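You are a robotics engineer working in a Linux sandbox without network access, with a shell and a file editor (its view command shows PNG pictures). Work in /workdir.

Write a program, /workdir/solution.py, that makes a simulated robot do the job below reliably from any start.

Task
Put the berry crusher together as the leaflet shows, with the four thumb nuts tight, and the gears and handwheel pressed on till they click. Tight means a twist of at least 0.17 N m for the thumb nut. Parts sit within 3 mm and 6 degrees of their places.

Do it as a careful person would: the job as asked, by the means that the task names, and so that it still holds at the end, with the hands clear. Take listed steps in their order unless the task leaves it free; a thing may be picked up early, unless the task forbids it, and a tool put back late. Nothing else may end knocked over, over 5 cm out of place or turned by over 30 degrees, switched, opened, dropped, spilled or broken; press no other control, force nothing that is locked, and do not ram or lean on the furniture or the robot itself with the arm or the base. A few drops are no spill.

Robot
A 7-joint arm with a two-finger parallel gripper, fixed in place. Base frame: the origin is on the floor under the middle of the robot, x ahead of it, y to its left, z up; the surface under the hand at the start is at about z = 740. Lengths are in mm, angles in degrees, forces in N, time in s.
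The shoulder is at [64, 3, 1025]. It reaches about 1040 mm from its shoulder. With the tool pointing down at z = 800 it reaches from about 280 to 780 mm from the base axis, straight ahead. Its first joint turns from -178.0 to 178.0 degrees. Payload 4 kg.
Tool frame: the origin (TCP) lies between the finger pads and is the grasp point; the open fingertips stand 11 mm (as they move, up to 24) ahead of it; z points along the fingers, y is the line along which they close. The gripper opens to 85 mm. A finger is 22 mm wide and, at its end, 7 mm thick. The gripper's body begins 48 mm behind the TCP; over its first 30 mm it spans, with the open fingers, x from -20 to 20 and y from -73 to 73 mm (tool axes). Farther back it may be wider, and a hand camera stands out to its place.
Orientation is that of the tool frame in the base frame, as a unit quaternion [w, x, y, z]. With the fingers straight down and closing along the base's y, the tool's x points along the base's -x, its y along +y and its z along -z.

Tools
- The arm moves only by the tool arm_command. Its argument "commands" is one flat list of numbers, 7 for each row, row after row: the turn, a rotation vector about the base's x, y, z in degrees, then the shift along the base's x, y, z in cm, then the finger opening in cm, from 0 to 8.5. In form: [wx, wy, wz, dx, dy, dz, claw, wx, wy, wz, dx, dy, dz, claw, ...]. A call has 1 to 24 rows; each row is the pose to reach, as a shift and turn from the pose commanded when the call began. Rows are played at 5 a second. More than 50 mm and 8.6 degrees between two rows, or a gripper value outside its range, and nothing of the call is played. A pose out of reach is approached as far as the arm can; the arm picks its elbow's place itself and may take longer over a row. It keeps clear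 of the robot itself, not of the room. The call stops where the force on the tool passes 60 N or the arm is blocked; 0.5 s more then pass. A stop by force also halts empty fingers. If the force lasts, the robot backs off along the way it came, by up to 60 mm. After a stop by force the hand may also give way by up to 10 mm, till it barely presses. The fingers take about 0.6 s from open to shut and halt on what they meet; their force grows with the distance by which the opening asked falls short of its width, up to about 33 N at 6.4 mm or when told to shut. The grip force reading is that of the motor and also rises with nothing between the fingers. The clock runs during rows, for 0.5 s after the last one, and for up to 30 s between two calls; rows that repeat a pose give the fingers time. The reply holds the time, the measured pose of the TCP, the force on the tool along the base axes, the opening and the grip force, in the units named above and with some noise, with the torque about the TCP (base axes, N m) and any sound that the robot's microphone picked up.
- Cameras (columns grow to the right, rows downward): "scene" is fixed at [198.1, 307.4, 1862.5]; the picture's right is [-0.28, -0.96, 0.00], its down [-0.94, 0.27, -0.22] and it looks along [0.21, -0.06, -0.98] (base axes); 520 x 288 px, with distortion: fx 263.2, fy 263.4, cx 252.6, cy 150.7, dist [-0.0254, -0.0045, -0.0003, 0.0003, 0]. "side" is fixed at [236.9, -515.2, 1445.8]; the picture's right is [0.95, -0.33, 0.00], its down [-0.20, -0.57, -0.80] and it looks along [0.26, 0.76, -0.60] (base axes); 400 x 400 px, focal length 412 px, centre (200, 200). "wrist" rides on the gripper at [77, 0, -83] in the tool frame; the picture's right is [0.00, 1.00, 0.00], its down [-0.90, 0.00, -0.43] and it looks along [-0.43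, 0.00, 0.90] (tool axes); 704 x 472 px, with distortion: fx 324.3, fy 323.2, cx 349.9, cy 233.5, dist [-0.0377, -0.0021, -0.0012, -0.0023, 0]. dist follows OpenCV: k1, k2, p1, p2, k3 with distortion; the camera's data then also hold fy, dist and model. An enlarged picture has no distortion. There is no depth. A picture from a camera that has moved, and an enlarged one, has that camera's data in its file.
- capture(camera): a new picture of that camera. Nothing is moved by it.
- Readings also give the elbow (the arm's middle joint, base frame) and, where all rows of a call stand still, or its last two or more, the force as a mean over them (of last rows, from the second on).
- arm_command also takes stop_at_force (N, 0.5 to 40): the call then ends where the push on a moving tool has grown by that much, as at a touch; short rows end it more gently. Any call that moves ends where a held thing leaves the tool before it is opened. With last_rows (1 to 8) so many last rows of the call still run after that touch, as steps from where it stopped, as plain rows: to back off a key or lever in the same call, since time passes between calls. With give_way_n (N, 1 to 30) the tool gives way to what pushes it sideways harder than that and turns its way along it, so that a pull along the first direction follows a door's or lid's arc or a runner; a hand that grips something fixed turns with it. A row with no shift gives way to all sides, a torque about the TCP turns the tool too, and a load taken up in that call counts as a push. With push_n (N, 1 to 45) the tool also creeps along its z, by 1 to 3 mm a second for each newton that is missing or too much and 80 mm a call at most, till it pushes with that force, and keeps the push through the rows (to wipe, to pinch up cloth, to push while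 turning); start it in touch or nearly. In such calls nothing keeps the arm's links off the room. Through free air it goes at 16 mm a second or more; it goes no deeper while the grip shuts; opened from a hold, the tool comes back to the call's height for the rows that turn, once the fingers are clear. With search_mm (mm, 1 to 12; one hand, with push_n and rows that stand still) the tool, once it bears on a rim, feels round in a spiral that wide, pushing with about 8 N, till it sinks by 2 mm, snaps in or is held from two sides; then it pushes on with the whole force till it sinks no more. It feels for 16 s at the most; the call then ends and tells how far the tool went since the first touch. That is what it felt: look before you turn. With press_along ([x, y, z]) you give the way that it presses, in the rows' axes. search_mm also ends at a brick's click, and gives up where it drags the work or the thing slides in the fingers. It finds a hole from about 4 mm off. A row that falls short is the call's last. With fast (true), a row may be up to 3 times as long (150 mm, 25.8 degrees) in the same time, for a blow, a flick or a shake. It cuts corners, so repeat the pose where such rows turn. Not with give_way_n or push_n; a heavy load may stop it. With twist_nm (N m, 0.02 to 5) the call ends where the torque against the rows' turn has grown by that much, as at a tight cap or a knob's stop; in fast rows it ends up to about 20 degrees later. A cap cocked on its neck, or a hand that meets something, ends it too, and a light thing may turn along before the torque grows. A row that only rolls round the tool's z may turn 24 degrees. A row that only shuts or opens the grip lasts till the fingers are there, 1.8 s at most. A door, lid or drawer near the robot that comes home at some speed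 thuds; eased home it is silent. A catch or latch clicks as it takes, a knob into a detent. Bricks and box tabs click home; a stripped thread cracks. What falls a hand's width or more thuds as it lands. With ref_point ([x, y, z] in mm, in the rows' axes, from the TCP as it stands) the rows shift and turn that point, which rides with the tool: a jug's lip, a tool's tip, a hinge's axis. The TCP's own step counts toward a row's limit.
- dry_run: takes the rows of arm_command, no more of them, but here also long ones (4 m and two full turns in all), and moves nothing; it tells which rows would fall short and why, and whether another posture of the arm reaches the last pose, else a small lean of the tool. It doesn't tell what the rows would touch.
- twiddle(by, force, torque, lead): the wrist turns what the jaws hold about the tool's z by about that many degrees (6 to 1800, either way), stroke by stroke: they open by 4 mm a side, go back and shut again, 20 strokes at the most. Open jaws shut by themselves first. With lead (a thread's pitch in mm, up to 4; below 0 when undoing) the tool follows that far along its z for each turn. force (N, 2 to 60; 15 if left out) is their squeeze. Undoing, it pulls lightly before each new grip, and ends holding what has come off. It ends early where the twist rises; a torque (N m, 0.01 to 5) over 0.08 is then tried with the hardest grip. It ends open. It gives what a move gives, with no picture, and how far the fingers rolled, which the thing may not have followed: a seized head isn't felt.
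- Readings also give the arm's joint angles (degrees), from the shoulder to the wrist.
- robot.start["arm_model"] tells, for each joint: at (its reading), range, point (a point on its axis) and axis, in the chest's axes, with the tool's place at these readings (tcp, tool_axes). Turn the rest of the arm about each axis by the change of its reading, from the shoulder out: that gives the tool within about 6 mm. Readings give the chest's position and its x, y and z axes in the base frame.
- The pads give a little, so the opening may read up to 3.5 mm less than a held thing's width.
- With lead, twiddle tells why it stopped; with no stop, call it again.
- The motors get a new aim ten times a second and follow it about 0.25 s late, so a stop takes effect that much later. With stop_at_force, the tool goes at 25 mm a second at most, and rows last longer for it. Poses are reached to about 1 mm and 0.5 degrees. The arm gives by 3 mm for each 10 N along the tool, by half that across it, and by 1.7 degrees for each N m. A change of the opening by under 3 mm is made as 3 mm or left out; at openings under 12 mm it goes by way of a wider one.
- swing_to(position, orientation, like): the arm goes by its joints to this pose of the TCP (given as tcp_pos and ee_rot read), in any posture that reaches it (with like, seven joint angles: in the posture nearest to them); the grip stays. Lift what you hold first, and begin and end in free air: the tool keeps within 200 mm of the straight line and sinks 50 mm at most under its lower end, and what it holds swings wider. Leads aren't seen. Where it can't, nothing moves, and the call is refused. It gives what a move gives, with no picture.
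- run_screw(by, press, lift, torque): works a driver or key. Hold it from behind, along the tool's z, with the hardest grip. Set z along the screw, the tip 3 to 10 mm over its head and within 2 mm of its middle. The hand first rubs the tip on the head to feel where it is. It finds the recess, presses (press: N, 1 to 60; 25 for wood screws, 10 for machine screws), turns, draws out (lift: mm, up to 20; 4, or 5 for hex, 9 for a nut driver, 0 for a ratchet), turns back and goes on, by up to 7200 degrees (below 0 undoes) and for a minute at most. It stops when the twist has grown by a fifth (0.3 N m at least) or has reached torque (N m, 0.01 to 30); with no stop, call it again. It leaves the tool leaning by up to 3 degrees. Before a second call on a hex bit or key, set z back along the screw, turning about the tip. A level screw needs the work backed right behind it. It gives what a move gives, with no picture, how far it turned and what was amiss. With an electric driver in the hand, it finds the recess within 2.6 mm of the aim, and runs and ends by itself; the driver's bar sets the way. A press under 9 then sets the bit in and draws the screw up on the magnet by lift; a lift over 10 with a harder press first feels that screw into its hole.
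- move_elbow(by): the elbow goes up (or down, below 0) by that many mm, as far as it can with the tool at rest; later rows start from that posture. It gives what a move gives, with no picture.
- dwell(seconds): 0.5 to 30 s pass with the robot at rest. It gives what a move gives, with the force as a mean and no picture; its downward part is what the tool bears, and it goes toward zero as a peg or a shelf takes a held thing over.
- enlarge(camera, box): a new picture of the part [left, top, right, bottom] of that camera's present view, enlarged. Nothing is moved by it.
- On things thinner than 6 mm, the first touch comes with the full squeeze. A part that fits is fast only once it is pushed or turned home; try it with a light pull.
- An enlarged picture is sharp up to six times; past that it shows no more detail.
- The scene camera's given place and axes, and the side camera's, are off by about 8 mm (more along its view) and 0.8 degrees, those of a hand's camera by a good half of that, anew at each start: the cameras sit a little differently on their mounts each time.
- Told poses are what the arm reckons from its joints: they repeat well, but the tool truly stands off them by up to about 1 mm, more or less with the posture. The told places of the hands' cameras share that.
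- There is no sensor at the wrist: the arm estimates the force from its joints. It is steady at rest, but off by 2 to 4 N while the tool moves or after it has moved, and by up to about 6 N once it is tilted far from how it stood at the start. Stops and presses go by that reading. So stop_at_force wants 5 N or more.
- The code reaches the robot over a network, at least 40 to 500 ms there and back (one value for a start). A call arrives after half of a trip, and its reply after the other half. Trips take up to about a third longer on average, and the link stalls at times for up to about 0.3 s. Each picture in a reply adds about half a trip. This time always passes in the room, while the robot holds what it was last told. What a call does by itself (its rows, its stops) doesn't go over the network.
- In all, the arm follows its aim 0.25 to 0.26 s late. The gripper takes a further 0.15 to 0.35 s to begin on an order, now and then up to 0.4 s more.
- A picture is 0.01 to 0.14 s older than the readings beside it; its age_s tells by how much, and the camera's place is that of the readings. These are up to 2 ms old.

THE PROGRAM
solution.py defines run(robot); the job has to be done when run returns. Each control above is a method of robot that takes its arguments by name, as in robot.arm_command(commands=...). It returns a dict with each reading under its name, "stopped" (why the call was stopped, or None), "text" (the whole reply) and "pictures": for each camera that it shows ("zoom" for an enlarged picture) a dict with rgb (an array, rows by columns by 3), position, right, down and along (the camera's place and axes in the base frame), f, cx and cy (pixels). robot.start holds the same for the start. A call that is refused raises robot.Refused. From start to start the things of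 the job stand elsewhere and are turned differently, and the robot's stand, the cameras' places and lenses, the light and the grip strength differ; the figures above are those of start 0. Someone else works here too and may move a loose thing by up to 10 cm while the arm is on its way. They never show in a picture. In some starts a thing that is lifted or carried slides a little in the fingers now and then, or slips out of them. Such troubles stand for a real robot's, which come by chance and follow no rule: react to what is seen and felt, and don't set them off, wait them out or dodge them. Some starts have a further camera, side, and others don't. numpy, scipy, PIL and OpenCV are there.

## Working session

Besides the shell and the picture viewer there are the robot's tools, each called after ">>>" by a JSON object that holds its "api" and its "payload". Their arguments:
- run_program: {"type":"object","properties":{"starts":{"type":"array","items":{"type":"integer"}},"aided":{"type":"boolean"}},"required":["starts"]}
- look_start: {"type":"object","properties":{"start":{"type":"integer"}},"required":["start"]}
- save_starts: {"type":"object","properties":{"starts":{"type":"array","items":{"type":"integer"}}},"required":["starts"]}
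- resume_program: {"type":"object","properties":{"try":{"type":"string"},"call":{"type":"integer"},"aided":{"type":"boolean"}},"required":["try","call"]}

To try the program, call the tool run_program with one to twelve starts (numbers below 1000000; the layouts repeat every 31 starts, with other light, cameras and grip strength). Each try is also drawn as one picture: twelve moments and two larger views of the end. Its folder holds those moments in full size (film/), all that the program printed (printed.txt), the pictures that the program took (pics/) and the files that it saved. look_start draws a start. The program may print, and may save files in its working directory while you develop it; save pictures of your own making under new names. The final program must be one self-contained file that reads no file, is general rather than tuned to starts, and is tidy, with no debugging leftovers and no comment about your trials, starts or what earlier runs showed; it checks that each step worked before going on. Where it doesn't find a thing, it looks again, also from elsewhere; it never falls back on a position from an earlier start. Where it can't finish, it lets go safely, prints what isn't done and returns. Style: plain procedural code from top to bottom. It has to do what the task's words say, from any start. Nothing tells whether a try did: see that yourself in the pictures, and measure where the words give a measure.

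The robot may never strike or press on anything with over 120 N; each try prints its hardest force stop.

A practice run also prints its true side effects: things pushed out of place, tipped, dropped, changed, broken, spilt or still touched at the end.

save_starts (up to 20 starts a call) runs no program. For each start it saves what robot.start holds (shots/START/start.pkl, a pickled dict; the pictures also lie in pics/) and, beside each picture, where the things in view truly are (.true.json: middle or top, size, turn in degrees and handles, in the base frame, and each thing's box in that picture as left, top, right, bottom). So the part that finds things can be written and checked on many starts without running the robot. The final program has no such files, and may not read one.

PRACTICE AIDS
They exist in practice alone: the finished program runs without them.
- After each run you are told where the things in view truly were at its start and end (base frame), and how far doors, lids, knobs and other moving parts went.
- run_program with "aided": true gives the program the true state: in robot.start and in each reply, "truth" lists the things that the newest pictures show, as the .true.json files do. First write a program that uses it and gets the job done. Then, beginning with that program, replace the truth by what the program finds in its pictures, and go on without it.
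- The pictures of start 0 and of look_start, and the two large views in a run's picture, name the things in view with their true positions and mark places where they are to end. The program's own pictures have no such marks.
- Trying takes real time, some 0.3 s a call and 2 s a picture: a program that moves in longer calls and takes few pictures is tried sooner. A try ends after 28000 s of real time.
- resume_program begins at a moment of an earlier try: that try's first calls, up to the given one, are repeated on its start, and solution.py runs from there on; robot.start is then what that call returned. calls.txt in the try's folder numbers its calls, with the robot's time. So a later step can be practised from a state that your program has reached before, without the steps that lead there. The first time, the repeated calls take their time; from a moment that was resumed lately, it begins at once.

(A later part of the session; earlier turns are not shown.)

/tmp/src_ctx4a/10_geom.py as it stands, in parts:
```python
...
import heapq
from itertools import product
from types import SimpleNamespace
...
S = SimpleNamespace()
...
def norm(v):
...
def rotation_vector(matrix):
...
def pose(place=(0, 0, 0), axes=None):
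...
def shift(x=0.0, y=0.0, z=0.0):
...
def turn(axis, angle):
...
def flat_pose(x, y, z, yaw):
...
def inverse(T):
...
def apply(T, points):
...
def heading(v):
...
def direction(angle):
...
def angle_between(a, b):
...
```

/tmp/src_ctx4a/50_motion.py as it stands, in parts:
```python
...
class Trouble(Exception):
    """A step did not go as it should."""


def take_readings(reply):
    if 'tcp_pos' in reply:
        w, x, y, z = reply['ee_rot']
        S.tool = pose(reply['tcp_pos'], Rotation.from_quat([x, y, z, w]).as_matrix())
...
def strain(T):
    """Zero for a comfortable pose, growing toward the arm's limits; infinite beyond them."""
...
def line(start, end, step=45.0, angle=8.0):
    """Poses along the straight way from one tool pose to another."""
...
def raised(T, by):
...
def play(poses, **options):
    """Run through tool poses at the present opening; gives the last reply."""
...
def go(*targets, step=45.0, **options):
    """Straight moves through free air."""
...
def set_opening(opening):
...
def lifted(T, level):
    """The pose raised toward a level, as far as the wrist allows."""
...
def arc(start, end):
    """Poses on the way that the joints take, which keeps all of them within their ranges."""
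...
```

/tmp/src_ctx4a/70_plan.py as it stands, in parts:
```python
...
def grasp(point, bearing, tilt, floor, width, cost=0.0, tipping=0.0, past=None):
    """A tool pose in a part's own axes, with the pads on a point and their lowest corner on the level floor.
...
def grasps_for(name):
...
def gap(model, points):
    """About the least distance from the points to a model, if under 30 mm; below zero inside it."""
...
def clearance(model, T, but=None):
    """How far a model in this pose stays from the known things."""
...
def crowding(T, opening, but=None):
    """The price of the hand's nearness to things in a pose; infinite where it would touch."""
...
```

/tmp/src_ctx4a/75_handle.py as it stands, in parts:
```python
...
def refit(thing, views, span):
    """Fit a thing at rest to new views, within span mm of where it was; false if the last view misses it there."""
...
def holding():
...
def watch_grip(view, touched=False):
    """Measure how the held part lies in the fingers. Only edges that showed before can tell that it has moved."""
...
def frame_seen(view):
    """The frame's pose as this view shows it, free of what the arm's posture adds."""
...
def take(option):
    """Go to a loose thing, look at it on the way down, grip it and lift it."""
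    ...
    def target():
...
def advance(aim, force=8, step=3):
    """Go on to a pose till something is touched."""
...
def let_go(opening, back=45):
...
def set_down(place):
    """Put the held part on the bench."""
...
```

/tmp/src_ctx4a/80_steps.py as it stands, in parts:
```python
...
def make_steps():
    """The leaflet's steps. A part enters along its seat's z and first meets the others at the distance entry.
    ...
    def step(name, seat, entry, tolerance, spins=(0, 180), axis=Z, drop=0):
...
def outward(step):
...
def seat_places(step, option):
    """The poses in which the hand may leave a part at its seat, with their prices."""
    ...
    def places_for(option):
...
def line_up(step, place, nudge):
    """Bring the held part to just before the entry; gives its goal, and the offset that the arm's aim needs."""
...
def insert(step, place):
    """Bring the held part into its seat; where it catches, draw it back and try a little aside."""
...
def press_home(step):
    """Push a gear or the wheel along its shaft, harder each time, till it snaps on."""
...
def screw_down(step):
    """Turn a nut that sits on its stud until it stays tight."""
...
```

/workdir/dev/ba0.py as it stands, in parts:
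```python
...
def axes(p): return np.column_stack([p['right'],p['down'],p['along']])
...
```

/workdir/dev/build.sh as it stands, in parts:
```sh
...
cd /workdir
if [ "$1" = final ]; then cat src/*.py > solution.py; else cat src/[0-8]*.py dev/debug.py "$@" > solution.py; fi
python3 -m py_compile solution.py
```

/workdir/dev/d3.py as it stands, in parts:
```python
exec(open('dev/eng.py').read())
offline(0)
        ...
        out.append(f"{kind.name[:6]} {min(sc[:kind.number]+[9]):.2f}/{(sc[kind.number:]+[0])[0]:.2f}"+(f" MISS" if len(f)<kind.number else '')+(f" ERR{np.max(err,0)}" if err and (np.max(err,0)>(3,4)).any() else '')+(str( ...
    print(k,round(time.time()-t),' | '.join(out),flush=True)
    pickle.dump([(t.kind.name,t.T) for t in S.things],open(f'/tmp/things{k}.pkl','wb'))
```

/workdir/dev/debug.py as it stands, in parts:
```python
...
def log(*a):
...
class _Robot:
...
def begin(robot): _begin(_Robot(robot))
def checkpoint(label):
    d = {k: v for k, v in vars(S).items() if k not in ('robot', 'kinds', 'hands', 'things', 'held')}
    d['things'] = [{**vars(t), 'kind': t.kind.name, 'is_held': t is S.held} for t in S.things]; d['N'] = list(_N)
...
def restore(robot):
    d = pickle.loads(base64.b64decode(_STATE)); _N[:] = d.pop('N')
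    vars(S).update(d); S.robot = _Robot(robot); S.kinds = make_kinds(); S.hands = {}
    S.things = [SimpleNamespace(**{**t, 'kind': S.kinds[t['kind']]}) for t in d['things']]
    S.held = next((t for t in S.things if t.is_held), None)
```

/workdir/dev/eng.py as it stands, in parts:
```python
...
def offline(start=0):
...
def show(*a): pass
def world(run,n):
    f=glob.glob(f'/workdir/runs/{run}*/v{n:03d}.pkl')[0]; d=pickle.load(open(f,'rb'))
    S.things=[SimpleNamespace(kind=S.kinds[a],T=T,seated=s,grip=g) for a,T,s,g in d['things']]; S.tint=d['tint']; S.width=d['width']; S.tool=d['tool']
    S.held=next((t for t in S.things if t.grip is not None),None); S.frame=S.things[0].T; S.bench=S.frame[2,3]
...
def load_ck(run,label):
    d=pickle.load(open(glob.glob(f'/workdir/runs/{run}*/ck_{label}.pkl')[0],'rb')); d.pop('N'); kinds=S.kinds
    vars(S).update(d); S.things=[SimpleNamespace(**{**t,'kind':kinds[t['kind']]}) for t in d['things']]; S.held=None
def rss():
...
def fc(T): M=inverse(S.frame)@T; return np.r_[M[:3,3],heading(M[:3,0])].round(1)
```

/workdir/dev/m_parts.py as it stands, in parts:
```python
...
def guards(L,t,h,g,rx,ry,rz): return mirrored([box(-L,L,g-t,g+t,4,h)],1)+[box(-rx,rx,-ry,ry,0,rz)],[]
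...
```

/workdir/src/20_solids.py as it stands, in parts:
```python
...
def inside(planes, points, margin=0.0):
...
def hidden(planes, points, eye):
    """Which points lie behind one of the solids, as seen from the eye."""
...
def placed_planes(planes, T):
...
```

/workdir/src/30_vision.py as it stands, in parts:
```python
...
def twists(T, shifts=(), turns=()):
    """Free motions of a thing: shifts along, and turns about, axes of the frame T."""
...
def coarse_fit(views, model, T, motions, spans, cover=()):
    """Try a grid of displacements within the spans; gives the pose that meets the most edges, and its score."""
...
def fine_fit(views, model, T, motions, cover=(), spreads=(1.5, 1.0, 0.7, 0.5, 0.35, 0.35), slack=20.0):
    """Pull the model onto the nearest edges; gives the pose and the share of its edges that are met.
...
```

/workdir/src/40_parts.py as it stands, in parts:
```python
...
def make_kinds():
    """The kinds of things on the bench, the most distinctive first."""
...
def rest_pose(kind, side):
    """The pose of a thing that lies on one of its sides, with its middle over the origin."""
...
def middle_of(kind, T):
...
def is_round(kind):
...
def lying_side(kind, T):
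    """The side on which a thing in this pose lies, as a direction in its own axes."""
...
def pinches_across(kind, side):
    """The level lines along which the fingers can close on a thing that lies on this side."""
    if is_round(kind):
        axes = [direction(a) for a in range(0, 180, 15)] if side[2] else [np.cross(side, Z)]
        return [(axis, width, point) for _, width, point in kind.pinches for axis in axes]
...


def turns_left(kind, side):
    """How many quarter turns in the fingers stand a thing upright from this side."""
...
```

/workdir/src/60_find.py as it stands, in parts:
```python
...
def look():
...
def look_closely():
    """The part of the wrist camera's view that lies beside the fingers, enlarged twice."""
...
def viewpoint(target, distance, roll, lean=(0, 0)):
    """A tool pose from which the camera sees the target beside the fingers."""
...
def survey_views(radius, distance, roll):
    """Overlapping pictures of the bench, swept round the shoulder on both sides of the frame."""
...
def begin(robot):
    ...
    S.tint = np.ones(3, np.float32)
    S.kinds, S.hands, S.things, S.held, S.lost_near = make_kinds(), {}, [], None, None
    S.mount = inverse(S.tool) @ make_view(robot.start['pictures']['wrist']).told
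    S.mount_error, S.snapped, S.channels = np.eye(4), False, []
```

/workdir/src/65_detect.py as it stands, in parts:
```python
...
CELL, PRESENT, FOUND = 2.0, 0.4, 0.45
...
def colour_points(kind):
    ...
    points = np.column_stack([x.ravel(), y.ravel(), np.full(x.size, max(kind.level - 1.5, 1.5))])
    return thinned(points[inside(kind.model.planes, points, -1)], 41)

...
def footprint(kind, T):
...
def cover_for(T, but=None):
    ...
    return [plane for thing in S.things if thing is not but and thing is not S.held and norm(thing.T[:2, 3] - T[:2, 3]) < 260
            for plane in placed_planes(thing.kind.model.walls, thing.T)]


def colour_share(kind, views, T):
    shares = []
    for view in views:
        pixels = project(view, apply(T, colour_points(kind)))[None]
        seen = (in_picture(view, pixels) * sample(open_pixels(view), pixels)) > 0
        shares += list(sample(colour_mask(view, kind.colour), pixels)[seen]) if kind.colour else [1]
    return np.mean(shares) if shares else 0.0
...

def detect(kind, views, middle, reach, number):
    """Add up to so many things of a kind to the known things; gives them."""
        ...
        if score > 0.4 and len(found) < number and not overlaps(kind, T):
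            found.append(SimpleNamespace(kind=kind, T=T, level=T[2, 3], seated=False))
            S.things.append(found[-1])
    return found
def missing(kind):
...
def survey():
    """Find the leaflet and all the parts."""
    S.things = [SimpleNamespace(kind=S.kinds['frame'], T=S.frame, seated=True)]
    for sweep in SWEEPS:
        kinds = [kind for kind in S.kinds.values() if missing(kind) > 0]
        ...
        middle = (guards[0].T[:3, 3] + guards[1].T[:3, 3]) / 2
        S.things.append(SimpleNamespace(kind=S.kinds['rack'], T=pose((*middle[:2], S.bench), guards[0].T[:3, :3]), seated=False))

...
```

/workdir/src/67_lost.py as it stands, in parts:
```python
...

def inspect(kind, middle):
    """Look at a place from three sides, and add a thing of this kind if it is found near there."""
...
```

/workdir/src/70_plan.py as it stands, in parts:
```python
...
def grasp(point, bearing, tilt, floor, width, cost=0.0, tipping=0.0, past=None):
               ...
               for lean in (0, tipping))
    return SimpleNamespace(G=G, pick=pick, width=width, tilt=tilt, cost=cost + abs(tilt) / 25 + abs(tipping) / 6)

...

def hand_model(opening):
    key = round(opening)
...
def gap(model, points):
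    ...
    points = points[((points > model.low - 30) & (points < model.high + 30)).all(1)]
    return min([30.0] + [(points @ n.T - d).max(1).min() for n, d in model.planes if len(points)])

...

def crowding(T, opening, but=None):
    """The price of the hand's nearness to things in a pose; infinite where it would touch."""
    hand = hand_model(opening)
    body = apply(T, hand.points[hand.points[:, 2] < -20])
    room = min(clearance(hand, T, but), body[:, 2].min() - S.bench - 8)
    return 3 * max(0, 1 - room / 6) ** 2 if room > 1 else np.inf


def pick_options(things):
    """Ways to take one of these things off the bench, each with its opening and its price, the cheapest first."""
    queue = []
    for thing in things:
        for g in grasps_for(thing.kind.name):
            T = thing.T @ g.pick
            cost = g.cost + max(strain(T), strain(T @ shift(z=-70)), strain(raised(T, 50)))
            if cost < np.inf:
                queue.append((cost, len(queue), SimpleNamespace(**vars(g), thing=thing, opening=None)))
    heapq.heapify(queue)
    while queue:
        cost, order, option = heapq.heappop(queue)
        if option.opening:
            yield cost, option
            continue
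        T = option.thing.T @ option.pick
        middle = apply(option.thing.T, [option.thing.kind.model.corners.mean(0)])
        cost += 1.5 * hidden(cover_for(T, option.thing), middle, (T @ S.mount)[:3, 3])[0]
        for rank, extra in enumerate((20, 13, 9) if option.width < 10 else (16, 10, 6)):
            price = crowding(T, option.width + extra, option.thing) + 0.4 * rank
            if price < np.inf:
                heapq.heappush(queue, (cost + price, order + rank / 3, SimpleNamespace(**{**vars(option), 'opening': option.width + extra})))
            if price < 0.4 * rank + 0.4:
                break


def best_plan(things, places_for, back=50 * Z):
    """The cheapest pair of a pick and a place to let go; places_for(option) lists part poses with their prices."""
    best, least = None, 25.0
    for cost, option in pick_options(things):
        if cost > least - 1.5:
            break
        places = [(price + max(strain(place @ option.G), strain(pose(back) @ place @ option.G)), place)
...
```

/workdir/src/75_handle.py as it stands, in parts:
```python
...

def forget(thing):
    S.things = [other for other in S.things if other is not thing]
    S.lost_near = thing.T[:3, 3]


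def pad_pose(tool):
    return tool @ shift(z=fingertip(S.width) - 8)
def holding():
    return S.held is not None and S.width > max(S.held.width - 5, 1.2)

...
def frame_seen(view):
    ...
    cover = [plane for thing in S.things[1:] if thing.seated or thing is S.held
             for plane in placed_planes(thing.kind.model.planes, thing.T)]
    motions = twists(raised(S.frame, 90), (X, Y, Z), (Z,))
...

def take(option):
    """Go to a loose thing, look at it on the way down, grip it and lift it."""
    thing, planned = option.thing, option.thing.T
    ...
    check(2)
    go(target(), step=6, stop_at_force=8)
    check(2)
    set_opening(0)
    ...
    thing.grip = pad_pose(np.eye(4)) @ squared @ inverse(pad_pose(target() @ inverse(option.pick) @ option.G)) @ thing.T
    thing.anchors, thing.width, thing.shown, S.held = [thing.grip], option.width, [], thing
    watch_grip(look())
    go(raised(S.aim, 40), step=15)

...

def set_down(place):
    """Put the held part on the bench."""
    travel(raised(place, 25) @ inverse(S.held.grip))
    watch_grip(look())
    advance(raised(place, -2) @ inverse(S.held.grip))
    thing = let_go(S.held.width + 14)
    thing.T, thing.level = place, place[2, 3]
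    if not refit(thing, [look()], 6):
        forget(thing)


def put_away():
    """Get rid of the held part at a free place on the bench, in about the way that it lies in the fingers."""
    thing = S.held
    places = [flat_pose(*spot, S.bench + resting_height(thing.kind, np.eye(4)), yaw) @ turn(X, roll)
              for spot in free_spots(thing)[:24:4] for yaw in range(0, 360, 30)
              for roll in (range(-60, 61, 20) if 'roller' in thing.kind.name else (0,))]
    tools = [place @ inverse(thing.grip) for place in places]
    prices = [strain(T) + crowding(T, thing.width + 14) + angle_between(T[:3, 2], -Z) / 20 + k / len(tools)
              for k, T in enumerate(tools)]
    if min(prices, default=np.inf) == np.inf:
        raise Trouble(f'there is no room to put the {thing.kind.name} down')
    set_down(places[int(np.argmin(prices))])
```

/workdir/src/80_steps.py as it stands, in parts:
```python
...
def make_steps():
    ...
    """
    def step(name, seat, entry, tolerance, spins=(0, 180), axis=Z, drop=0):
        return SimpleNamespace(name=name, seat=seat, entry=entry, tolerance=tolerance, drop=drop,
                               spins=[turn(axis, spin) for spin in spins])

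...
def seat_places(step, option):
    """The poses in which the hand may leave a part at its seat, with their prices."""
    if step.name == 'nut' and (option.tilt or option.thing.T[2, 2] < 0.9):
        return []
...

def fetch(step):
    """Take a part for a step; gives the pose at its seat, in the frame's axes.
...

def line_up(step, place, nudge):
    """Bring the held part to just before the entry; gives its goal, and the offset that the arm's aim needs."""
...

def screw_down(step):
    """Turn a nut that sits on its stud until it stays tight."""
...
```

```bash
cd /workdir && python3 - <<'EOF'
import re
def sub(f,a,b,n=1):
    s=open(f).read(); assert s.count(a)>=1,(f,a); open(f,'w').write(s.replace(a,b) if n==0 else s.replace(a,b,n))
sub('src/65_detect.py',"inside(kind.model.planes, points, -1)","inside(kind.model.walls, points, -1)")
sub('src/65_detect.py',"found.append(SimpleNamespace(kind=kind, T=T, level=T[2, 3], seated=False))\n            S.things.append(found[-1])","found.append(add_thing(kind, T))")
sub('src/65_detect.py',"def detect(kind,",'''def add_thing(kind, T, seated=False, stray=False):
    S.things.append(SimpleNamespace(kind=kind, T=T, level=T[2, 3], seated=seated, stray=stray))
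    return S.things[-1]


def detect(kind,''')
sub('src/65_detect.py',"    S.things = [SimpleNamespace(kind=S.kinds['frame'], T=S.frame, seated=True)]\n","    S.things = []\n    add_thing(S.kinds['frame'], S.frame, seated=True)\n")
sub('src/65_detect.py',"S.things.append(SimpleNamespace(kind=S.kinds['rack'], T=pose((*middle[:2], S.bench), guards[0].T[:3, :3]), seated=False))","add_thing(S.kinds['rack'], pose((*middle[:2], S.bench), guards[0].T[:3, :3]))")
sub('src/60_find.py',"S.kinds, S.hands, S.things, S.held, S.lost_near = make_kinds(), {}, [], None, None","S.kinds, S.hands, S.things, S.held, S.last_seen, S.shunned = make_kinds(), {}, [], None, None, []")

s=open('src/67_lost.py').read()
i=s.index('def inspect(')
s=s[:i]+'''def views_round(place):
    """Enlarged pictures of a place on the bench from three sides."""
    middle, views = np.array([*place[:2], S.bench + 35]), []
    for roll, lean in ((100, (8, -8)), (0, (-4, 0)), (-100, (8, 8))):
        poses = (viewpoint(middle, 330, roll + aside, (lean[0] + more, lean[1]))
                 for aside in (0, 35, -35) for more in (0, 8, 16, 24, -8, -16, 32))
        T = next((T for T in poses if strain(T) < np.inf and clearance(hand_model(85), T) > 15), None)
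        if T is not None:
            travel(T, 180, opening=85)
            views.append(look_closely())
    return views


def clashes(kind, T):
    """Whether a thing in this pose would lie well inside a known one or under the bench."""
    points = apply(T, kind.model.points)
    return inside(cover_for(T), points, -1).mean() > 0.3 or points[:, 2].min() < S.bench - 4 or any(
        other.kind is kind and norm(middle_of(kind, other.T) - middle_of(kind, T)) < 12 for other in S.things)


def inspect(kind, guess):
    """Look for a thing of this kind in and round about a pose, and add it to the known things if it is there."""
    middle = middle_of(kind, guess)
    views = views_round(middle)
    if len(views) < 2:
        return
    fits = []
    for lead in [None] + leads(kind, views, middle, 150, 150) + [pose(middle)]:
        evidence, T, met = refined(kind, views, guess, cover_for(guess)) if lead is None else locate(kind, views, lead)
        if met > FOUND and colour_share(kind, views, T) > 0.3 and not clashes(kind, T):
            fits.append((evidence, T, met))
            if met > 0.75:
                break
    if fits:
        T = settled(kind, max(fits, key=lambda fit: fit[0])[1])
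        log('FOUND', kind.name, apply(inverse(S.frame), middle_of(kind, T)), T[2, :3], max(fits, key=lambda fit: fit[0])[2])
        for view in views: show(view, [(kind.model, T)], cover_for(T))
        add_thing(kind, T, stray=True)


def find_all(kind):
    """Look for things of a kind that are not where they were: first round about, then all over the bench."""
    guesses, S.last_seen = [] if S.last_seen is None else [S.last_seen], None
    for sweep in (None,) + SWEEPS:
        if sweep and missing(kind):
            views = survey_views(*sweep)
            guesses = leads(kind, views, S.frame[:3, 3], 620, 24)[:3] + [S.frame]
        for guess in guesses:
            if missing(kind):
                inspect(kind, guess)


def forget(thing):
    S.things = [other for other in S.things if other is not thing]
    S.last_seen = thing.T


'''
open('src/67_lost.py','w').write(s)

s=open('src/70_plan.py').read()
s=s.replace("return SimpleNamespace(G=G, pick=pick, width=width, tilt=tilt, cost=cost + abs(tilt) / 25 + abs(tipping) / 6)",
            "return SimpleNamespace(G=G, pick=pick, width=width, tilt=tilt, side=-Z, cost=cost + abs(tilt) / 25 + abs(tipping) / 6)")
s=s.replace('''def hand_model(opening):''','''def pinch_grasps(thing):
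    """Grasps for a part on any of its sides. Each names the side on which it can set the part down."""
    kind, side = thing.kind, lying_side(thing.kind, thing.T)
    M, grasps = rest_pose(kind, side), []
    for (axis, width, point), half in product(pinches_across(kind, side), (90, -90)):
        bearing, point = heading(M[:3, :3] @ axis) + half, apply(M, point)
        cost = norm(point[:2]) / 20
        ways = [(-Z, grasp(point, bearing, tilt, max(point[2] - 8, 1.5) + more, width, cost + more / 4, tipping))
                for tilt, tipping, more in product((0, -20, 20, -40, 40), (0, -8, 8, -16, 16), (0, 3, 6))]
        for tilt in (-45, 45, -35, 35, -55, 55):
            down, (cos, sin, _) = -np.sign(tilt) * direction(bearing), direction(abs(tilt))
            depth = ((apply(M, kind.model.corners) - point) @ down).max()
            ways.append((down, grasp(point, bearing, tilt, max(point[2] - 11 * sin - 4, 1.5), width,
                                     cost + abs(abs(tilt) - 45) / 10 - abs(tilt) / 25, past=max(22 * cos - depth + 1.5, 11 * cos - 4))))
        for down, g in ways:
            g.G, g.pick, g.side = inverse(M) @ g.G, inverse(M) @ g.pick, (down @ M[:3, :3]).round(6)
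            if gap(hand_model(width + 6), apply(inverse(g.G), kind.model.points)) > 1:
                grasps.append(g)
    return grasps


def hand_model(opening):''')
s=s.replace("for n, d in model.planes if len(points)])","for n, d in model.walls if len(points)])")
i=s.index('def crowding(')
s=s[:i]+'''def crowding(T, opening, but=None):
    """The price of the hand's nearness to things in a pose; infinite where it would touch."""
    hand = hand_model(opening)
    heights = apply(T, hand.corners)[:, 2] - S.bench
    if heights.min() < 1:
        return np.inf
    room = min(clearance(hand, T, but), heights[hand.corners[:, 2] < -20].min() - 8)
    return 3 * max(0, 1 - room / 6) ** 2 if room > 1 else np.inf


def pick_options(things, grasps):
    """Ways to take one of these things, each with its opening and its price, the cheapest first."""
    queue = []
    for thing, g in product(things, grasps):
        T = thing.T @ g.pick
        cost = g.cost + max(strain(T), strain(T @ shift(z=-70)), strain(raised(T, 50)))
        cost += 4 * sum(norm((T - other)[:3, 3]) < 15 and norm(rotation_vector(T @ inverse(other))) < 12 for other in S.shunned)
        if cost < np.inf:
            queue.append((cost, len(queue), SimpleNamespace(**vars(g), thing=thing, opening=None)))
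    heapq.heapify(queue)
    while queue:
        cost, order, option = heapq.heappop(queue)
        if option.opening:
            yield cost, option
            continue
        T = option.thing.T @ option.pick
        middle = middle_of(option.thing.kind, option.thing.T)[None]
        cost += 1.5 * hidden(cover_for(T, option.thing), middle, (T @ S.mount)[:3, 3])[0]
        for rank, extra in enumerate((20, 13, 9) if option.width < 10 else (16, 10, 6)):
            opening = option.width + extra
            price = crowding(T, opening, option.thing) + 0.4 * rank
            if price < np.inf and all(crowding(T @ shift(z=-back), opening, option.thing) < np.inf for back in (20, 45, 70)):
                heapq.heappush(queue, (cost + price, order + rank / 3, SimpleNamespace(**{**vars(option), 'opening': opening})))
                if price < 0.4 * rank + 0.4:
                    break


def best_plan(options, places_for, back=50 * Z):
    """The cheapest pair of a pick and a place to let go; places_for(option) lists part poses with their prices."""
    best, least = None, 25.0
    for cost, option in options:
        if cost > least - 1.5:
            break
        places = [(price + max(strain(place @ option.G), strain(pose(back) @ place @ option.G)), place)
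                  for place, price in places_for(option)]
        for price, place in sorted(places, key=lambda entry: entry[0]):
            if cost + price < least:
                T = place @ option.G
                total = cost + price + crowding(T, release_opening(option), option.thing)
                if total < least and max(crowding(pose(back) @ T, option.width, option.thing), strain(T @ shift(z=-45))) < np.inf:
                    best, least = (option, place), total
    return best


def free_spots(thing):
    """A few points on the bench, well within reach and far from other things; the best first."""
    others = [footprint(other.kind, other.T) for other in S.things if other is not thing]
    enough, ranked, spots = 60 + abs(thing.kind.model.corners[:, :2]).max(), [], []
    for x, y in product(range(-450, 451, 20), repeat=2):
        spot = apply(S.frame, (x, y, 0))[:2]
        radius, inward = norm(spot - S.shoulder[:2]), cv2.pointPolygonTest(S.used_bench, spot.tolist(), True)
        if 380 < radius < 640 and inward > 15:
            room = min(enough, inward + 50, *(-cv2.pointPolygonTest(other, spot.tolist(), True) for other in others))
            ranked.append((abs(radius - 520) / 8 + norm(spot - thing.T[:2, 3]) / 10 - room, spot))
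    for _, spot in sorted(ranked, key=lambda entry: entry[0]):
        if len(spots) < 6 and all(norm(spot - other) > 70 for other in spots):
            spots.append(spot)
    return spots


def free_places(thing, spot, side):
    """The poses on this side and over this spot in which a thing would stand clear of all others, with their prices."""
    places = []
    for yaw in range(0, 360, 30):
        T = flat_pose(*spot, S.bench, yaw) @ rest_pose(thing.kind, side)
        room = clearance(thing.kind.model, T, thing)
        if room > 10 and all(cv2.pointPolygonTest(S.used_bench, p, True) > -15 for p in footprint(thing.kind, T)[:, 0].tolist()):
            places.append((T, (30 - room) / 10))
    return places


def plan_aside(thing, plan_onward):
    """A pick and a free place where a part lies better: nearer to upright, or else so that plan_onward finds a way."""
    def usable(place):
        now, thing.T = thing.T, place
        plan = plan_onward([thing])
        thing.T = now
        return plan

    kind = thing.kind
    grasps = grasps_for(kind.name) + pinch_grasps(thing)
    for turns in range(turns_left(kind, lying_side(kind, thing.T)) + 1):
        options = list(islice(pick_options([thing], [g for g in grasps if turns_left(kind, g.side) == turns]), 60))
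        for spot in free_spots(thing) if options else ():
            places = {side: [(T, price) for T, price in free_places(thing, spot, np.array(side)) if turns or usable(T)]
                      for side in {tuple(option.side) for _, option in options}}
            plan = best_plan(options, lambda option: places[tuple(option.side)])
            if plan:
                return plan


def release_opening(option):
    return max(option.width + 5, 13)


def headroom(T):
    """How far the hand in this pose, and its load, stay from the bench and from the known things."""
    bodies = [(hand_model(S.width), T), (S.held.kind.model, T @ S.held.grip)] if S.held else [(hand_model(85), T)]
    return min(min(clearance(model, P), apply(P, model.corners)[:, 2].min() - S.bench - 5) for model, P in bodies)


def route(T, floor=0.0):
    """The lowest way to a pose, up, round and down, that stays clear of things. A load is kept low all along."""
    best, most = None, -np.inf
    for level in np.arange(max(S.bench + floor, min(S.aim[2, 3], T[2, 3])), S.bench + floor + 440, 40):
        start = lifted(S.aim, level)
        poses = [start] + arc(start, lifted(T, level))
        room = min(map(headroom, poses))
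        if room > most:
            best, most = poses, room
        if room > 18:
            break
    if S.held:
        sinks = [next(down for down in range(0, 600, 12) if headroom(raised(P, -down - 12)) < 20 or strain(raised(P, -down - 12)) == np.inf)
                 for P in best]
        best = [raised(P, -down) for P, down in zip(best, ndimage.minimum_filter1d(sinks, 3))]
    return best + [T]


def travel(T, floor=0.0, opening=None):
    """Go to a pose by a clear way; the fingers take a new opening once the hand has risen."""
    poses = route(T, floor)
    if opening is not None and opening != S.opening:
        go(poses[0])
        S.opening = opening
    go(*poses)


'''
open('src/70_plan.py','w').write(s)
sub('src/10_geom.py',"from itertools import product","from itertools import islice, product")
sub('src/40_parts.py',"for a in range(0, 180, 15)] if side[2]","for a in range(0, 180, 20)] if side[2]")

s=open('src/75_handle.py').read()
s=s.replace('''def forget(thing):
    S.things = [other for other in S.things if other is not thing]
    S.lost_near = thing.T[:3, 3]


''','')
s=s.replace("return S.held is not None and S.width > max(S.held.width - 5, 1.2)","return S.held is not None and S.width > max(S.held.width - 5, 1.2) and S.opening == 0")
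s=s.replace("for plane in placed_planes(thing.kind.model.planes, thing.T)]","for plane in placed_planes(thing.kind.model.walls, thing.T)]")
s=s.replace('''def take(option):
    """Go to a loose thing, look at it on the way down, grip it and lift it."""''','''def take(option, lift=40 * Z):
    """Go to a loose thing, look at it on the way down, grip it and lift it."""''')
s=s.replace('''    go(target(), step=6, stop_at_force=8)
''','''    if advance(target(), step=6)['stopped']:
        S.shunned.append(target())
        forget(thing)
        raise Trouble(f'the fingers met something on their way to the {thing.kind.name}')
''')
s=s.replace('''    thing.anchors, thing.width, thing.shown, S.held = [thing.grip], option.width, [], thing
    watch_grip(look())
    go(raised(S.aim, 40), step=15)''','''    thing.anchors, thing.shown, thing.width, thing.side, S.held = [thing.grip], [], option.width, option.side, thing
    watch_grip(look())
    go(pose(lift) @ S.aim, step=15)''')
i=s.index('def set_down(')
s=s[:i]+'''def set_down(place):
    """Put the held part on the bench."""
    travel(raised(place, 25) @ inverse(S.held.grip))
    watch_grip(look())
    go(raised(place, 10) @ inverse(S.held.grip))
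    advance(raised(place, -1) @ inverse(S.held.grip))
    thing = let_go(S.held.width + 14)
    thing.T, thing.level = place, place[2, 3]
    if not refit(thing, [look()], 6):
        forget(thing)


def put_away():
    """Set the held part down at a free place."""
    thing = S.held
    thing.T = S.tool @ thing.grip
    places = [(place, price + rank) for rank, spot in enumerate(free_spots(thing)) for place, price in free_places(thing, spot, thing.side)]
    tools = [raised(place, 8) @ inverse(thing.grip) for place, _ in places]
    prices = [price + strain(T) + strain(T @ shift(z=-45)) + crowding(T, thing.width + 14) for T, (_, price) in zip(tools, places)]
    if min(prices, default=np.inf) == np.inf:
        raise Trouble(f'there is no room to put the {thing.kind.name} down')
    set_down(places[int(np.argmin(prices))][0])


'''
open('src/75_handle.py','w').write(s)

s=open('src/80_steps.py').read()
s=s.replace("return SimpleNamespace(name=name, seat=seat, entry=entry, tolerance=tolerance, drop=drop,\n","return SimpleNamespace(name=name, seat=seat, entry=entry, tolerance=tolerance, drop=drop, axis=axis,\n")
s=s.replace("if step.name == 'nut' and (option.tilt or option.thing.T[2, 2] < 0.9):","if step.name == 'nut' and option.tilt:")
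i,j=s.index('def fetch('),s.index('def line_up(')
s=s[:i]+'''def off_seat(step, T):
    """How far (mm) and how askew (degrees) a part in this pose is from its seat."""
    offset = inverse(S.frame @ step.seat) @ T
    askew = angle_between(offset[:3, :3] @ step.axis, step.axis)
    if len(step.spins) == 2:
        askew = min(norm(rotation_vector(spin @ offset)) for spin in step.spins)
    return norm(offset[:3, 3]), askew


def way_out(step, T):
    """The move that gets a part in this pose clear: back along its way in, or else up."""
    offset = apply(inverse(S.frame @ step.seat), T[:3, 3])
    if norm(offset[:2]) < 12 and offset[2] < step.entry + 10:
        return outward(step) * (step.entry + 22 - offset[2])
    return 40 * Z


def fetch(step):
    """Take a part for a step; gives the pose at its seat, in the frame's axes.

    A part that lies badly is only set down in a better way, and None is given.
    """
    def plan_onward(things):
        return best_plan(pick_options(things, grasps), lambda option: seat_places(step, option), outward(step) * (step.entry + 32))

    grasps, things = grasps_for(step.name), loose(step.name)
    things = [thing for thing in things if thing.stray] or things
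    plan = plan_onward(things)
    aside = None if plan else next(filter(None, (plan_aside(thing, plan_onward) for thing in things)), None)
    if not plan and not aside:
        forget(things[0])
        raise Trouble(f'the {step.name} cannot be reached')
    option, place = plan or aside
    log('PLAN' if plan else 'ASIDE', step.name, option.tilt, option.opening, option.cost, option.side, (inverse(S.frame) @ place @ option.G)[:3, 2:].T)
    take(option, way_out(step, option.thing.T))
    if plan:
        return pose(step.seat[:3, 3], S.frame[:3, :3].T @ place[:3, :3])
    set_down(place)


'''+s[j:]
i=s.index('def screw_down(')
s=s[:i]+'''def screw_down():
    """Turn a nut that sits on its stud until it stays tight."""
    level = S.tool[2, 3]
    for torque in (0.3,) * 7 + (0.22,) * 3:
        reply = take_readings(S.robot.twiddle(by=1800, force=15, torque=torque, lead=1.0))
        S.aim, S.opening = S.tool, S.width
        S.fastened = 'twist' in (reply['stopped'] or '') and reply['fingers rolled'] < 25
        if S.fastened or S.tool[2, 3] < level - 11:
            break
    if not S.fastened:
        raise Trouble('the nut does not get tight')


def sits_well(step, T):
    distance, askew = off_seat(step, T)
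    return distance < 2.9 and askew < 4.5 and (S.fastened or not step.fastens)


def check_seat(step, thing, place):
    """Measure a part that was let go; where it doesn't seem to be on its seat, it has to be found anew."""
    view = look()
    seat = frame_seen(view) @ place
    model, cover = thing.kind.model, cover_for(thing.T, thing)
    motions = twists(pose(seat[:3, 3], S.frame[:3, :3]), (X, Y, Z), (X, Y, Z))
    T = coarse_fit([view], model, seat, motions[:3], (2.5, 2.5, 2.5), cover)[0]
    T, met = fine_fit([view], model, T, motions, cover, slack=(2, 2, 1.5, 1.5, 1.5, 1.5))
    show(view, [(model, T)], cover)
    log('  SEAT', thing.kind.name, (inverse(seat) @ T)[:3, 3], rotation_vector(inverse(seat) @ T), met)
    thing.T = S.frame @ place
    if met < PRESENT or not sits_well(step, thing.T @ inverse(seat) @ T):
        forget(thing)
        raise Trouble(f'the {thing.kind.name} is not on its seat')
    thing.seated = True


def try_step(step):
    """Bring a part nearer to its seat; true once it is there."""
    find_all(S.kinds[step.name])
    if missing(S.kinds[step.name]):
        raise Hopeless(f'a {step.name} was not found')
    for thing in loose(step.name):
        if sits_well(step, thing.T):
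            thing.seated = True
            return True
    S.fastened = False
    place = fetch(step)
    if place is None:
        return False
    insert(step, place)
    if step.name == 'nut':
        screw_down()
    elif step.fastens:
        press_home(step)
    check_seat(step, let_go(release_opening(S.held), 45 if step.seat[2, 2] > 0.5 else 65), place)
    return True


def recover(step):
    """After a mishap: put a held part away or note its loss, and get the hand into the open."""
    take_readings(S.robot.dwell(seconds=2))
    S.aim = S.tool
    if S.held:
        S.held.T = S.tool @ S.held.grip
    if holding():
        play(line(S.aim, pose(way_out(step, S.held.T)) @ S.aim, 6))
        put_away()
        return
    if S.held:
        forget(S.held)
        S.held = None
    if headroom(S.tool) < 20:
        play(line(S.aim, S.aim @ shift(z=-50), 15))


def persist(action, step=None):
    """Repeat an action until it tells that it is done, with a recovery after each mishap."""
    reason = None
    for _ in range(14 if step else 3):
        try:
            if reason:
                recover(step)
                reason = None
            if action():
                return
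        except (Trouble, S.robot.Refused) as trouble:
            log('TROUBLE', trouble, S.width, apply(inverse(S.frame), S.tool[:3, 3]) if hasattr(S, 'frame') else '')
            reason = trouble
    raise Hopeless(reason or f'the {step.name} cannot be brought upright')


def fit_part(step):
    S.fastened, S.shunned = False, []
    persist(lambda: try_step(step), step)


'''
s=s.replace("def step(name, seat, entry, tolerance, spins=(0, 180), axis=Z, drop=0):","def step(name, seat, entry, tolerance, spins=(0, 180), axis=Z, drop=0):")
s=s.replace("drop=drop, axis=axis,\n                               spins=[turn(axis, spin) for spin in spins])","drop=drop, axis=axis,\n                               spins=[turn(axis, spin) for spin in spins], fastens=spins is round_about)")
s=s.replace("S.snapped","S.fastened")
open('src/80_steps.py','w').write(s)
for f in ('src/50_motion.py','src/60_find.py'): sub(f,'S.snapped','S.fastened',0)
sub('src/50_motion.py','''    """A step did not go as it should."""
''','''    """A step did not go as it should."""


class Hopeless(Exception):
    """The job cannot be finished."""
''')
EOF
grep -n "lost_near\|resting_height\|snapped" src/*.py dev/*.py
```

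```text
dev/t2.py:2:    restore(robot); S.lost_near=None; S.used_bench=cv2.convexHull(np.vstack([footprint(t.kind,t.T) for t in S.things]))
```

```bash
cd /workdir && sed -i 's/advance(raised(place, -1) @ inverse(S.held.grip))/advance(raised(place, -1.5) @ inverse(S.held.grip))/' src/75_handle.py && cat > src/90_run.py <<'EOF'
# ---------------------------------------------------------------- the job

def leave(step):
    """Let go of whatever is still held, as low as can be, and take the hand clear."""
    try:
        if S.held:
            recover(step)
    except (Trouble, S.robot.Refused):
        S.aim = S.tool
        if holding():
            advance(raised(S.aim, S.bench - S.aim[2, 3]), step=5)
            set_opening(S.held.width + 14)
    play(line(S.aim, lifted(S.aim, S.bench + 330)))


def run(robot):
    begin(robot)
    steps = make_steps()
    try:
        persist(calibrate)
        persist(survey)
        while steps:
            fit_part(steps[0])
            steps.pop(0)
        print('The berry crusher is put together.')
    except Hopeless as reason:
        print(f'Stopped: {reason}. Not fitted:', ', '.join(step.name for step in steps))
    leave(steps[0] if steps else None)
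EOF
python3 - <<'EOF'
def sub(f,a,b,n=1):
    s=open(f).read(); assert s.count(a)>=1,(f,a); open(f,'w').write(s.replace(a,b) if n==0 else s.replace(a,b,n))
sub('src/80_steps.py','''    """Repeat an action until it tells that it is done, with a recovery after each mishap."""''','''    """Do an action, anew after each mishap and for as long as it tells that more is to do."""''')
sub('src/80_steps.py','''            if action():
                return
''','''            if action() != 'more':
                return
''')
sub('src/80_steps.py','''    """Bring a part nearer to its seat; true once it is there."""''','''    """Bring a part to its seat, or at least into a better position."""''')
sub('src/80_steps.py','''            thing.seated = True
            return True
''','''            thing.seated = True
            return 'done'
''')
sub('src/80_steps.py','''    if place is None:
        return False
''','''    if place is None:
        return 'more'
''')
sub('src/80_steps.py','''else 65), place)
    return True
''','''else 65), place)
    return 'done'
''')
sub('dev/debug.py',"('robot', 'kinds', 'hands', 'things', 'held')","('robot', 'kinds', 'hands', 'things', 'held', 'channels')")
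sub('dev/debug.py',"    vars(S).update(d); S.robot = _Robot(robot); S.kinds = make_kinds(); S.hands = {}\n","    vars(S).update(last_seen=None, shunned=[], fastened=False); vars(S).update(d); S.robot = _Robot(robot); S.kinds = make_kinds(); S.hands = {}; S.channels = []\n")
sub('dev/debug.py',"SimpleNamespace(**{**t, 'kind'","SimpleNamespace(**{'stray': False, **t, 'kind'")
sub('dev/eng.py',"SimpleNamespace(**{**t,'kind':kinds","SimpleNamespace(**{'stray':False,**t,'kind':kinds")
sub('dev/eng.py',"T=T,seated=s,grip=g)","T=T,seated=s,grip=g,stray=False,level=T[2,3])")
EOF
cat > dev/t3.py <<'EOF'
def do_steps(first=0,last=19):
    steps=make_steps()
    try:
        for k in range(first,last):
            fit_part(steps[k]); checkpoint(f's{k+1}')
        print('all done')
    except Hopeless as t: log('END',t); print('END',k,t)
    import resource; log('rss',resource.getrusage(resource.RUSAGE_SELF).ru_maxrss//1024)
    play(line(S.aim, lifted(S.aim, S.bench + 330)))
def run(robot):
    if '_STATE' in globals():
        restore(robot); do_steps(sum(t.seated for t in S.things)-1)
    else:
        begin(robot); persist(calibrate); persist(survey); checkpoint('s0'); do_steps()
EOF
sed -i 's/S.things=\[SimpleNamespace(kind=S.kinds\[.frame.\],T=F)\]/S.things=[]; add_thing(S.kinds["frame"],F,True)/; s/print(k,round(time.time()-t),/print(k,round(time.time()-t),rss(),/' dev/d3.py
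ls -d runs/007*; time python3 dev/d3.py 0 1 2
```

```text
runs/007_start0
runs/007_start1
runs/007_start10
runs/007_start12
runs/007_start2
runs/007_start3
runs/007_start4
runs/007_start5
runs/007_start6
runs/007_start7
runs/007_start8
runs/007_start9Traceback (most recent call last):
  File "/workdir/dev/d3.py", line 15, in <module>
    rec.clear(); f=detect(kind,V,F[:3,3],620,kind.number)
                   ~~~~~~^^^^^^^^^^^^^^^^^^^^^^^^^^^^^^^^
  File "/workdir/src/65_detect.py", line 144, in detect
    fits = [confirm(kind, views, T) for T in candidates(kind, views, middle, reach, number + 3)]
            ~~~~~~~^^^^^^^^^^^^^^^^
  File "/workdir/src/65_detect.py", line 134, in confirm
    return T, met * (1.5 if 'gear' in kind.name else 1) * min(1, 0.2 + 1.3 * colour_share(kind, views, T))
                                                                             ~~~~~~~~~~~~^^^^^^^^^^^^^^^^
  File "/workdir/src/65_detect.py", line 107, in colour_share
    seen = (in_picture(view, pixels) * sample(open_pixels(view), pixels)) > 0
                                       ~~~~~~^^^^^^^^^^^^^^^^^^^^^^^^^^^
  File "/workdir/src/30_vision.py", line 40, in sample
    return cv2.remap(image, pixels[..., 0], pixels[..., 1], cv2.INTER_LINEAR, borderMode=cv2.BORDER_REPLICATE)
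           ~~~~~~~~~^^^^^^^^^^^^^^^^^^^^^^^^^^^^^^^^^^^^^^^^^^^^^^^^^^^^^^^^^^^^^^^^^^^^^^^^^^^^^^^^^^^^^^^^^^
cv2.error: OpenCV(4.12.0) /io/opencv/modules/imgproc/src/imgwarp.cpp:1703: error: (-215:Assertion failed) !_map1.empty() in function 'remap'


real	0m18.847s
user	0m18.770s
sys	0m0.289s
```

```bash
cd /workdir && python3 - <<'EOF'
def sub(f,a,b,n=1):
    s=open(f).read(); assert s.count(a)>=1,(f,a); open(f,'w').write(s.replace(a,b) if n==0 else s.replace(a,b,n))
sub('src/65_detect.py','''def colour_share(kind, views, T):
    shares = []
''','''def colour_share(kind, views, T):
    if not kind.colour:
        return 1.0
    shares = []
''')
sub('src/65_detect.py',"[seen]) if kind.colour else [1]","[seen])")
EOF
time python3 dev/d3.py 0 1 2
```

```text
0 23 257 leafle 0.73/0.00[245. 169.]-13 | red ro 0.72/0.00 | blue r 0.73/0.00 | wheel 0.75/0.00[340.  52.]-179 | hopper 0.70/0.25 | pan 0.71/0.31 | guard 0.77/0.33 | bar 0.77/0.00 | blue g 0.61/0.00 | red ge 0.75/0.00 | bearin 0.61/0.00 | nut 0.90/0.00
1 24 327 leafle 0.86/0.00[343. 172.]0 | red ro 0.77/0.00 | blue r 0.72/0.00 | wheel 0.78/0.00[335.  68.]-173 | hopper 0.70/0.40 | pan 0.70/0.00 | guard 0.76/0.43 | bar 0.75/0.00 | blue g 0.59/0.00 | red ge 0.68/0.00 | bearin 0.60/0.00 | nut 0.89/0.31
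2 24 327 leafle 0.84/0.00[345. 155.]5 | red ro 0.82/0.00 | blue r 0.78/0.00 | wheel 0.76/0.00[425.  65.]-86 | hopper 0.78/0.30 | pan 0.74/0.28 | guard 0.81/0.49 | bar 0.83/0.25 | blue g 0.64/0.00 | red ge 0.82/0.00 | bearin 0.69/0.00 | nut 0.90/0.29
real	1m11.881s
user	1m12.271s
sys	0m0.512s
```

```bash
cd /workdir && cat > dev/p3.py <<'EOF'
# offline: plan the way from toppled poses to the seat
exec(open('dev/eng.py').read())
offline(0); run=sys.argv[1]; rng=np.random.default_rng(int(sys.argv[2]))
steps=make_steps(); first={'bearing':1,'guard':7,'bar':9,'nut':11,'blue gear':15,'red gear':16}
for name in sys.argv[3:] or first:
    k=first[name]; step=steps[k]
    for side in ((Y,Z) if is_round(S.kinds[name]) else (Y,X,Z)[:2 if name=='guard' else 3]):
        load_ck(run,f's{k}'); thing=loose(name)[0]; kind=thing.kind
        for _ in range(200):
            p=apply(S.frame,(rng.uniform(-300,300),rng.uniform(-200,100),0)); T=flat_pose(*p,rng.uniform(0,360))@rest_pose(kind,side)
            if 380<norm(p[:2]-S.shoulder[:2])<680 and clearance(kind.model,T,thing)>5: break
        thing.T=T; grasps=grasps_for(name); t=time.time(); out=[]
        def plan_onward(things): return best_plan(pick_options(things, grasps), lambda option: seat_places(step, option), outward(step) * (step.entry + 32))
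        for n in range(5):
            plan=plan_onward([thing])
            if plan: out.append(f'direct tilt {plan[0].tilt} lean {angle_between((thing.T@plan[0].pick)[:3,2],-Z):.0f}'); break
            a=plan_aside(thing,plan_onward)
            if not a: out.append('NONE'); break
            o,place=a; out.append(f'[t{o.tilt} w{o.width} c{o.cost:.1f} side{o.side.round(1)} lean {angle_between((thing.T@o.pick)[:3,2],-Z):.0f}>{angle_between((place@o.G)[:3,2],-Z):.0f} {fc(place)[:2]}]'); thing.T=place
        print(name,side,fc(T)[:2],round(clearance(kind.model,T,thing)),round(time.time()-t),'s',*out,flush=True)
EOF
time python3 dev/p3.py 019_start35 1
```

```text
bearing [0. 1. 0.] [-294.6   32.8] 30 1 s [t35 w20.8 c1.0 side[-0. -0. -1.] lean 35>55 [-350.  -70.]] direct tilt 0 lean 0
bearing [1. 0. 0.] [-142.   -62.5] 8 3 s [t0 w36 c0.0 side[ 1.  0. -0.] lean 0>0 [-359.2  -79.2]] [t-45 w36 c0.0 side[-0.  0. -1.] lean 45>45 [-370.  -70.]] direct tilt 0 lean 0
bearing [0. 0. 1.] [166.  -16.1] 9 6 s [t0 w20.8 c0.0 side[ 0. -0.  1.] lean 0>0 [-190.   70.]] [t-45 w36 c0.0 side[1. 0. 0.] lean 45>45 [-199.2   60.8]] [t0 w36 c0.0 side[ 1.  0. -0.] lean 0>0 [-199.2   60.8]] [t0 w36 c0.0 side[ 1.  0. -0.] lean 0>0 [-199.2   60.8]] [t0 w36 c0.0 side[ 1.  0. -0.] lean 0>0 [-199.2   60.8]]
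guard [0. 1. 0.] [-265.4  -27.4] 20 3 s [t-20 w40 c0.8 side[ 0.  1. -0.] lean 20>20 [-375.9 -144.1]] [t45 w40 c0.0 side[ 1. -0. -0.] lean 45>45 [-375.9 -144.1]] [t0 w5.8 c0.0 side[ 1.  0. -0.] lean 0>0 [-404.1 -144.1]] direct tilt 24 lean 66
guard [1. 0. 0.] [-218.4   64.6] 30 30 s [t-45 w5.8 c0.0 side[-0.  0. -1.] lean 45>45 [-210.   50.]] direct tilt 0 lean 0
bar [0. 1. 0.] [ 167.4 -152.4] 30 2 s [t0 w22 c0.0 side[ 0.  1. -0.] lean 0>0 [ 260.6 -107.1]] direct tilt -24 lean 66
bar [1. 0. 0.] [ 286.8 -148. ] 30 1 s [t-45 w22 c2.0 side[0. 1. 0.] lean 45>45 [ 320.6 -127.1]] direct tilt -24 lean 66
bar [0. 0. 1.] [236.8 -73.2] 30 2 s [t-35 w19.6 c1.0 side[ 0. -1. -0.] lean 35>55 [ 239.4 -112.9]] [t0 w22 c0.0 side[ 0. -1. -0.] lean 0>0 [ 242.2 -102.2]] direct tilt -24 lean 66
nut [0. 1. 0.] [-282.7   -7. ] 30 4 s [t0 w25.1 c0.1 side[ 0.  1. -0.] lean 0>0 [-303.4  -36.6]] [t0 w25.1 c0.1 side[ 0.  1. -0.] lean 0>0 [-303.4  -36.6]] [t0 w25.1 c0.1 side[ 0.  1. -0.] lean 0>0 [-303.4  -36.6]] [t0 w25.1 c0.1 side[ 0.  1. -0.] lean 0>0 [-303.4  -36.6]] [t0 w25.1 c0.1 side[ 0.  1. -0.] lean 0>0 [-303.4  -36.6]]
nut [0. 0. 1.] [196.1  65.7] 6 9 s [t35 w25.1 c1.0 side[-0.9 -0.5 -0. ] lean 35>55 [218.2 -97.3]] [t0 w25.1 c0.1 side[-0.9 -0.5  0. ] lean 0>0 [ 206.5 -119.6]] [t-45 w25.1 c0.1 side[-0. -0. -1.] lean 45>45 [ 210. -130.]] direct tilt 0 lean 0
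blue gear [0. 1. 0.] [-143.9   35.8] 30 0 s direct tilt -38 lean 52
blue gear [0. 0. 1.] [ 198.7 -181.2] 30 3 s [t45 w53.3 c0.0 side[ 1.  -0.2 -0. ] lean 45>45 [ 235.5 -156.9]] direct tilt 46 lean 45
red gear [0. 1. 0.] [ 113.4 -136.3] 30 0 s direct tilt -46 lean 44
red gear [0. 0. 1.] [-296.5 -121.3] 21 2 s [t45 w36 c0.0 side[-0.9  0.5  0. ] lean 45>45 [-322.7  -47. ]] direct tilt 30 lean 60
real	1m9.471s
user	1m9.611s
sys	0m0.048s
```

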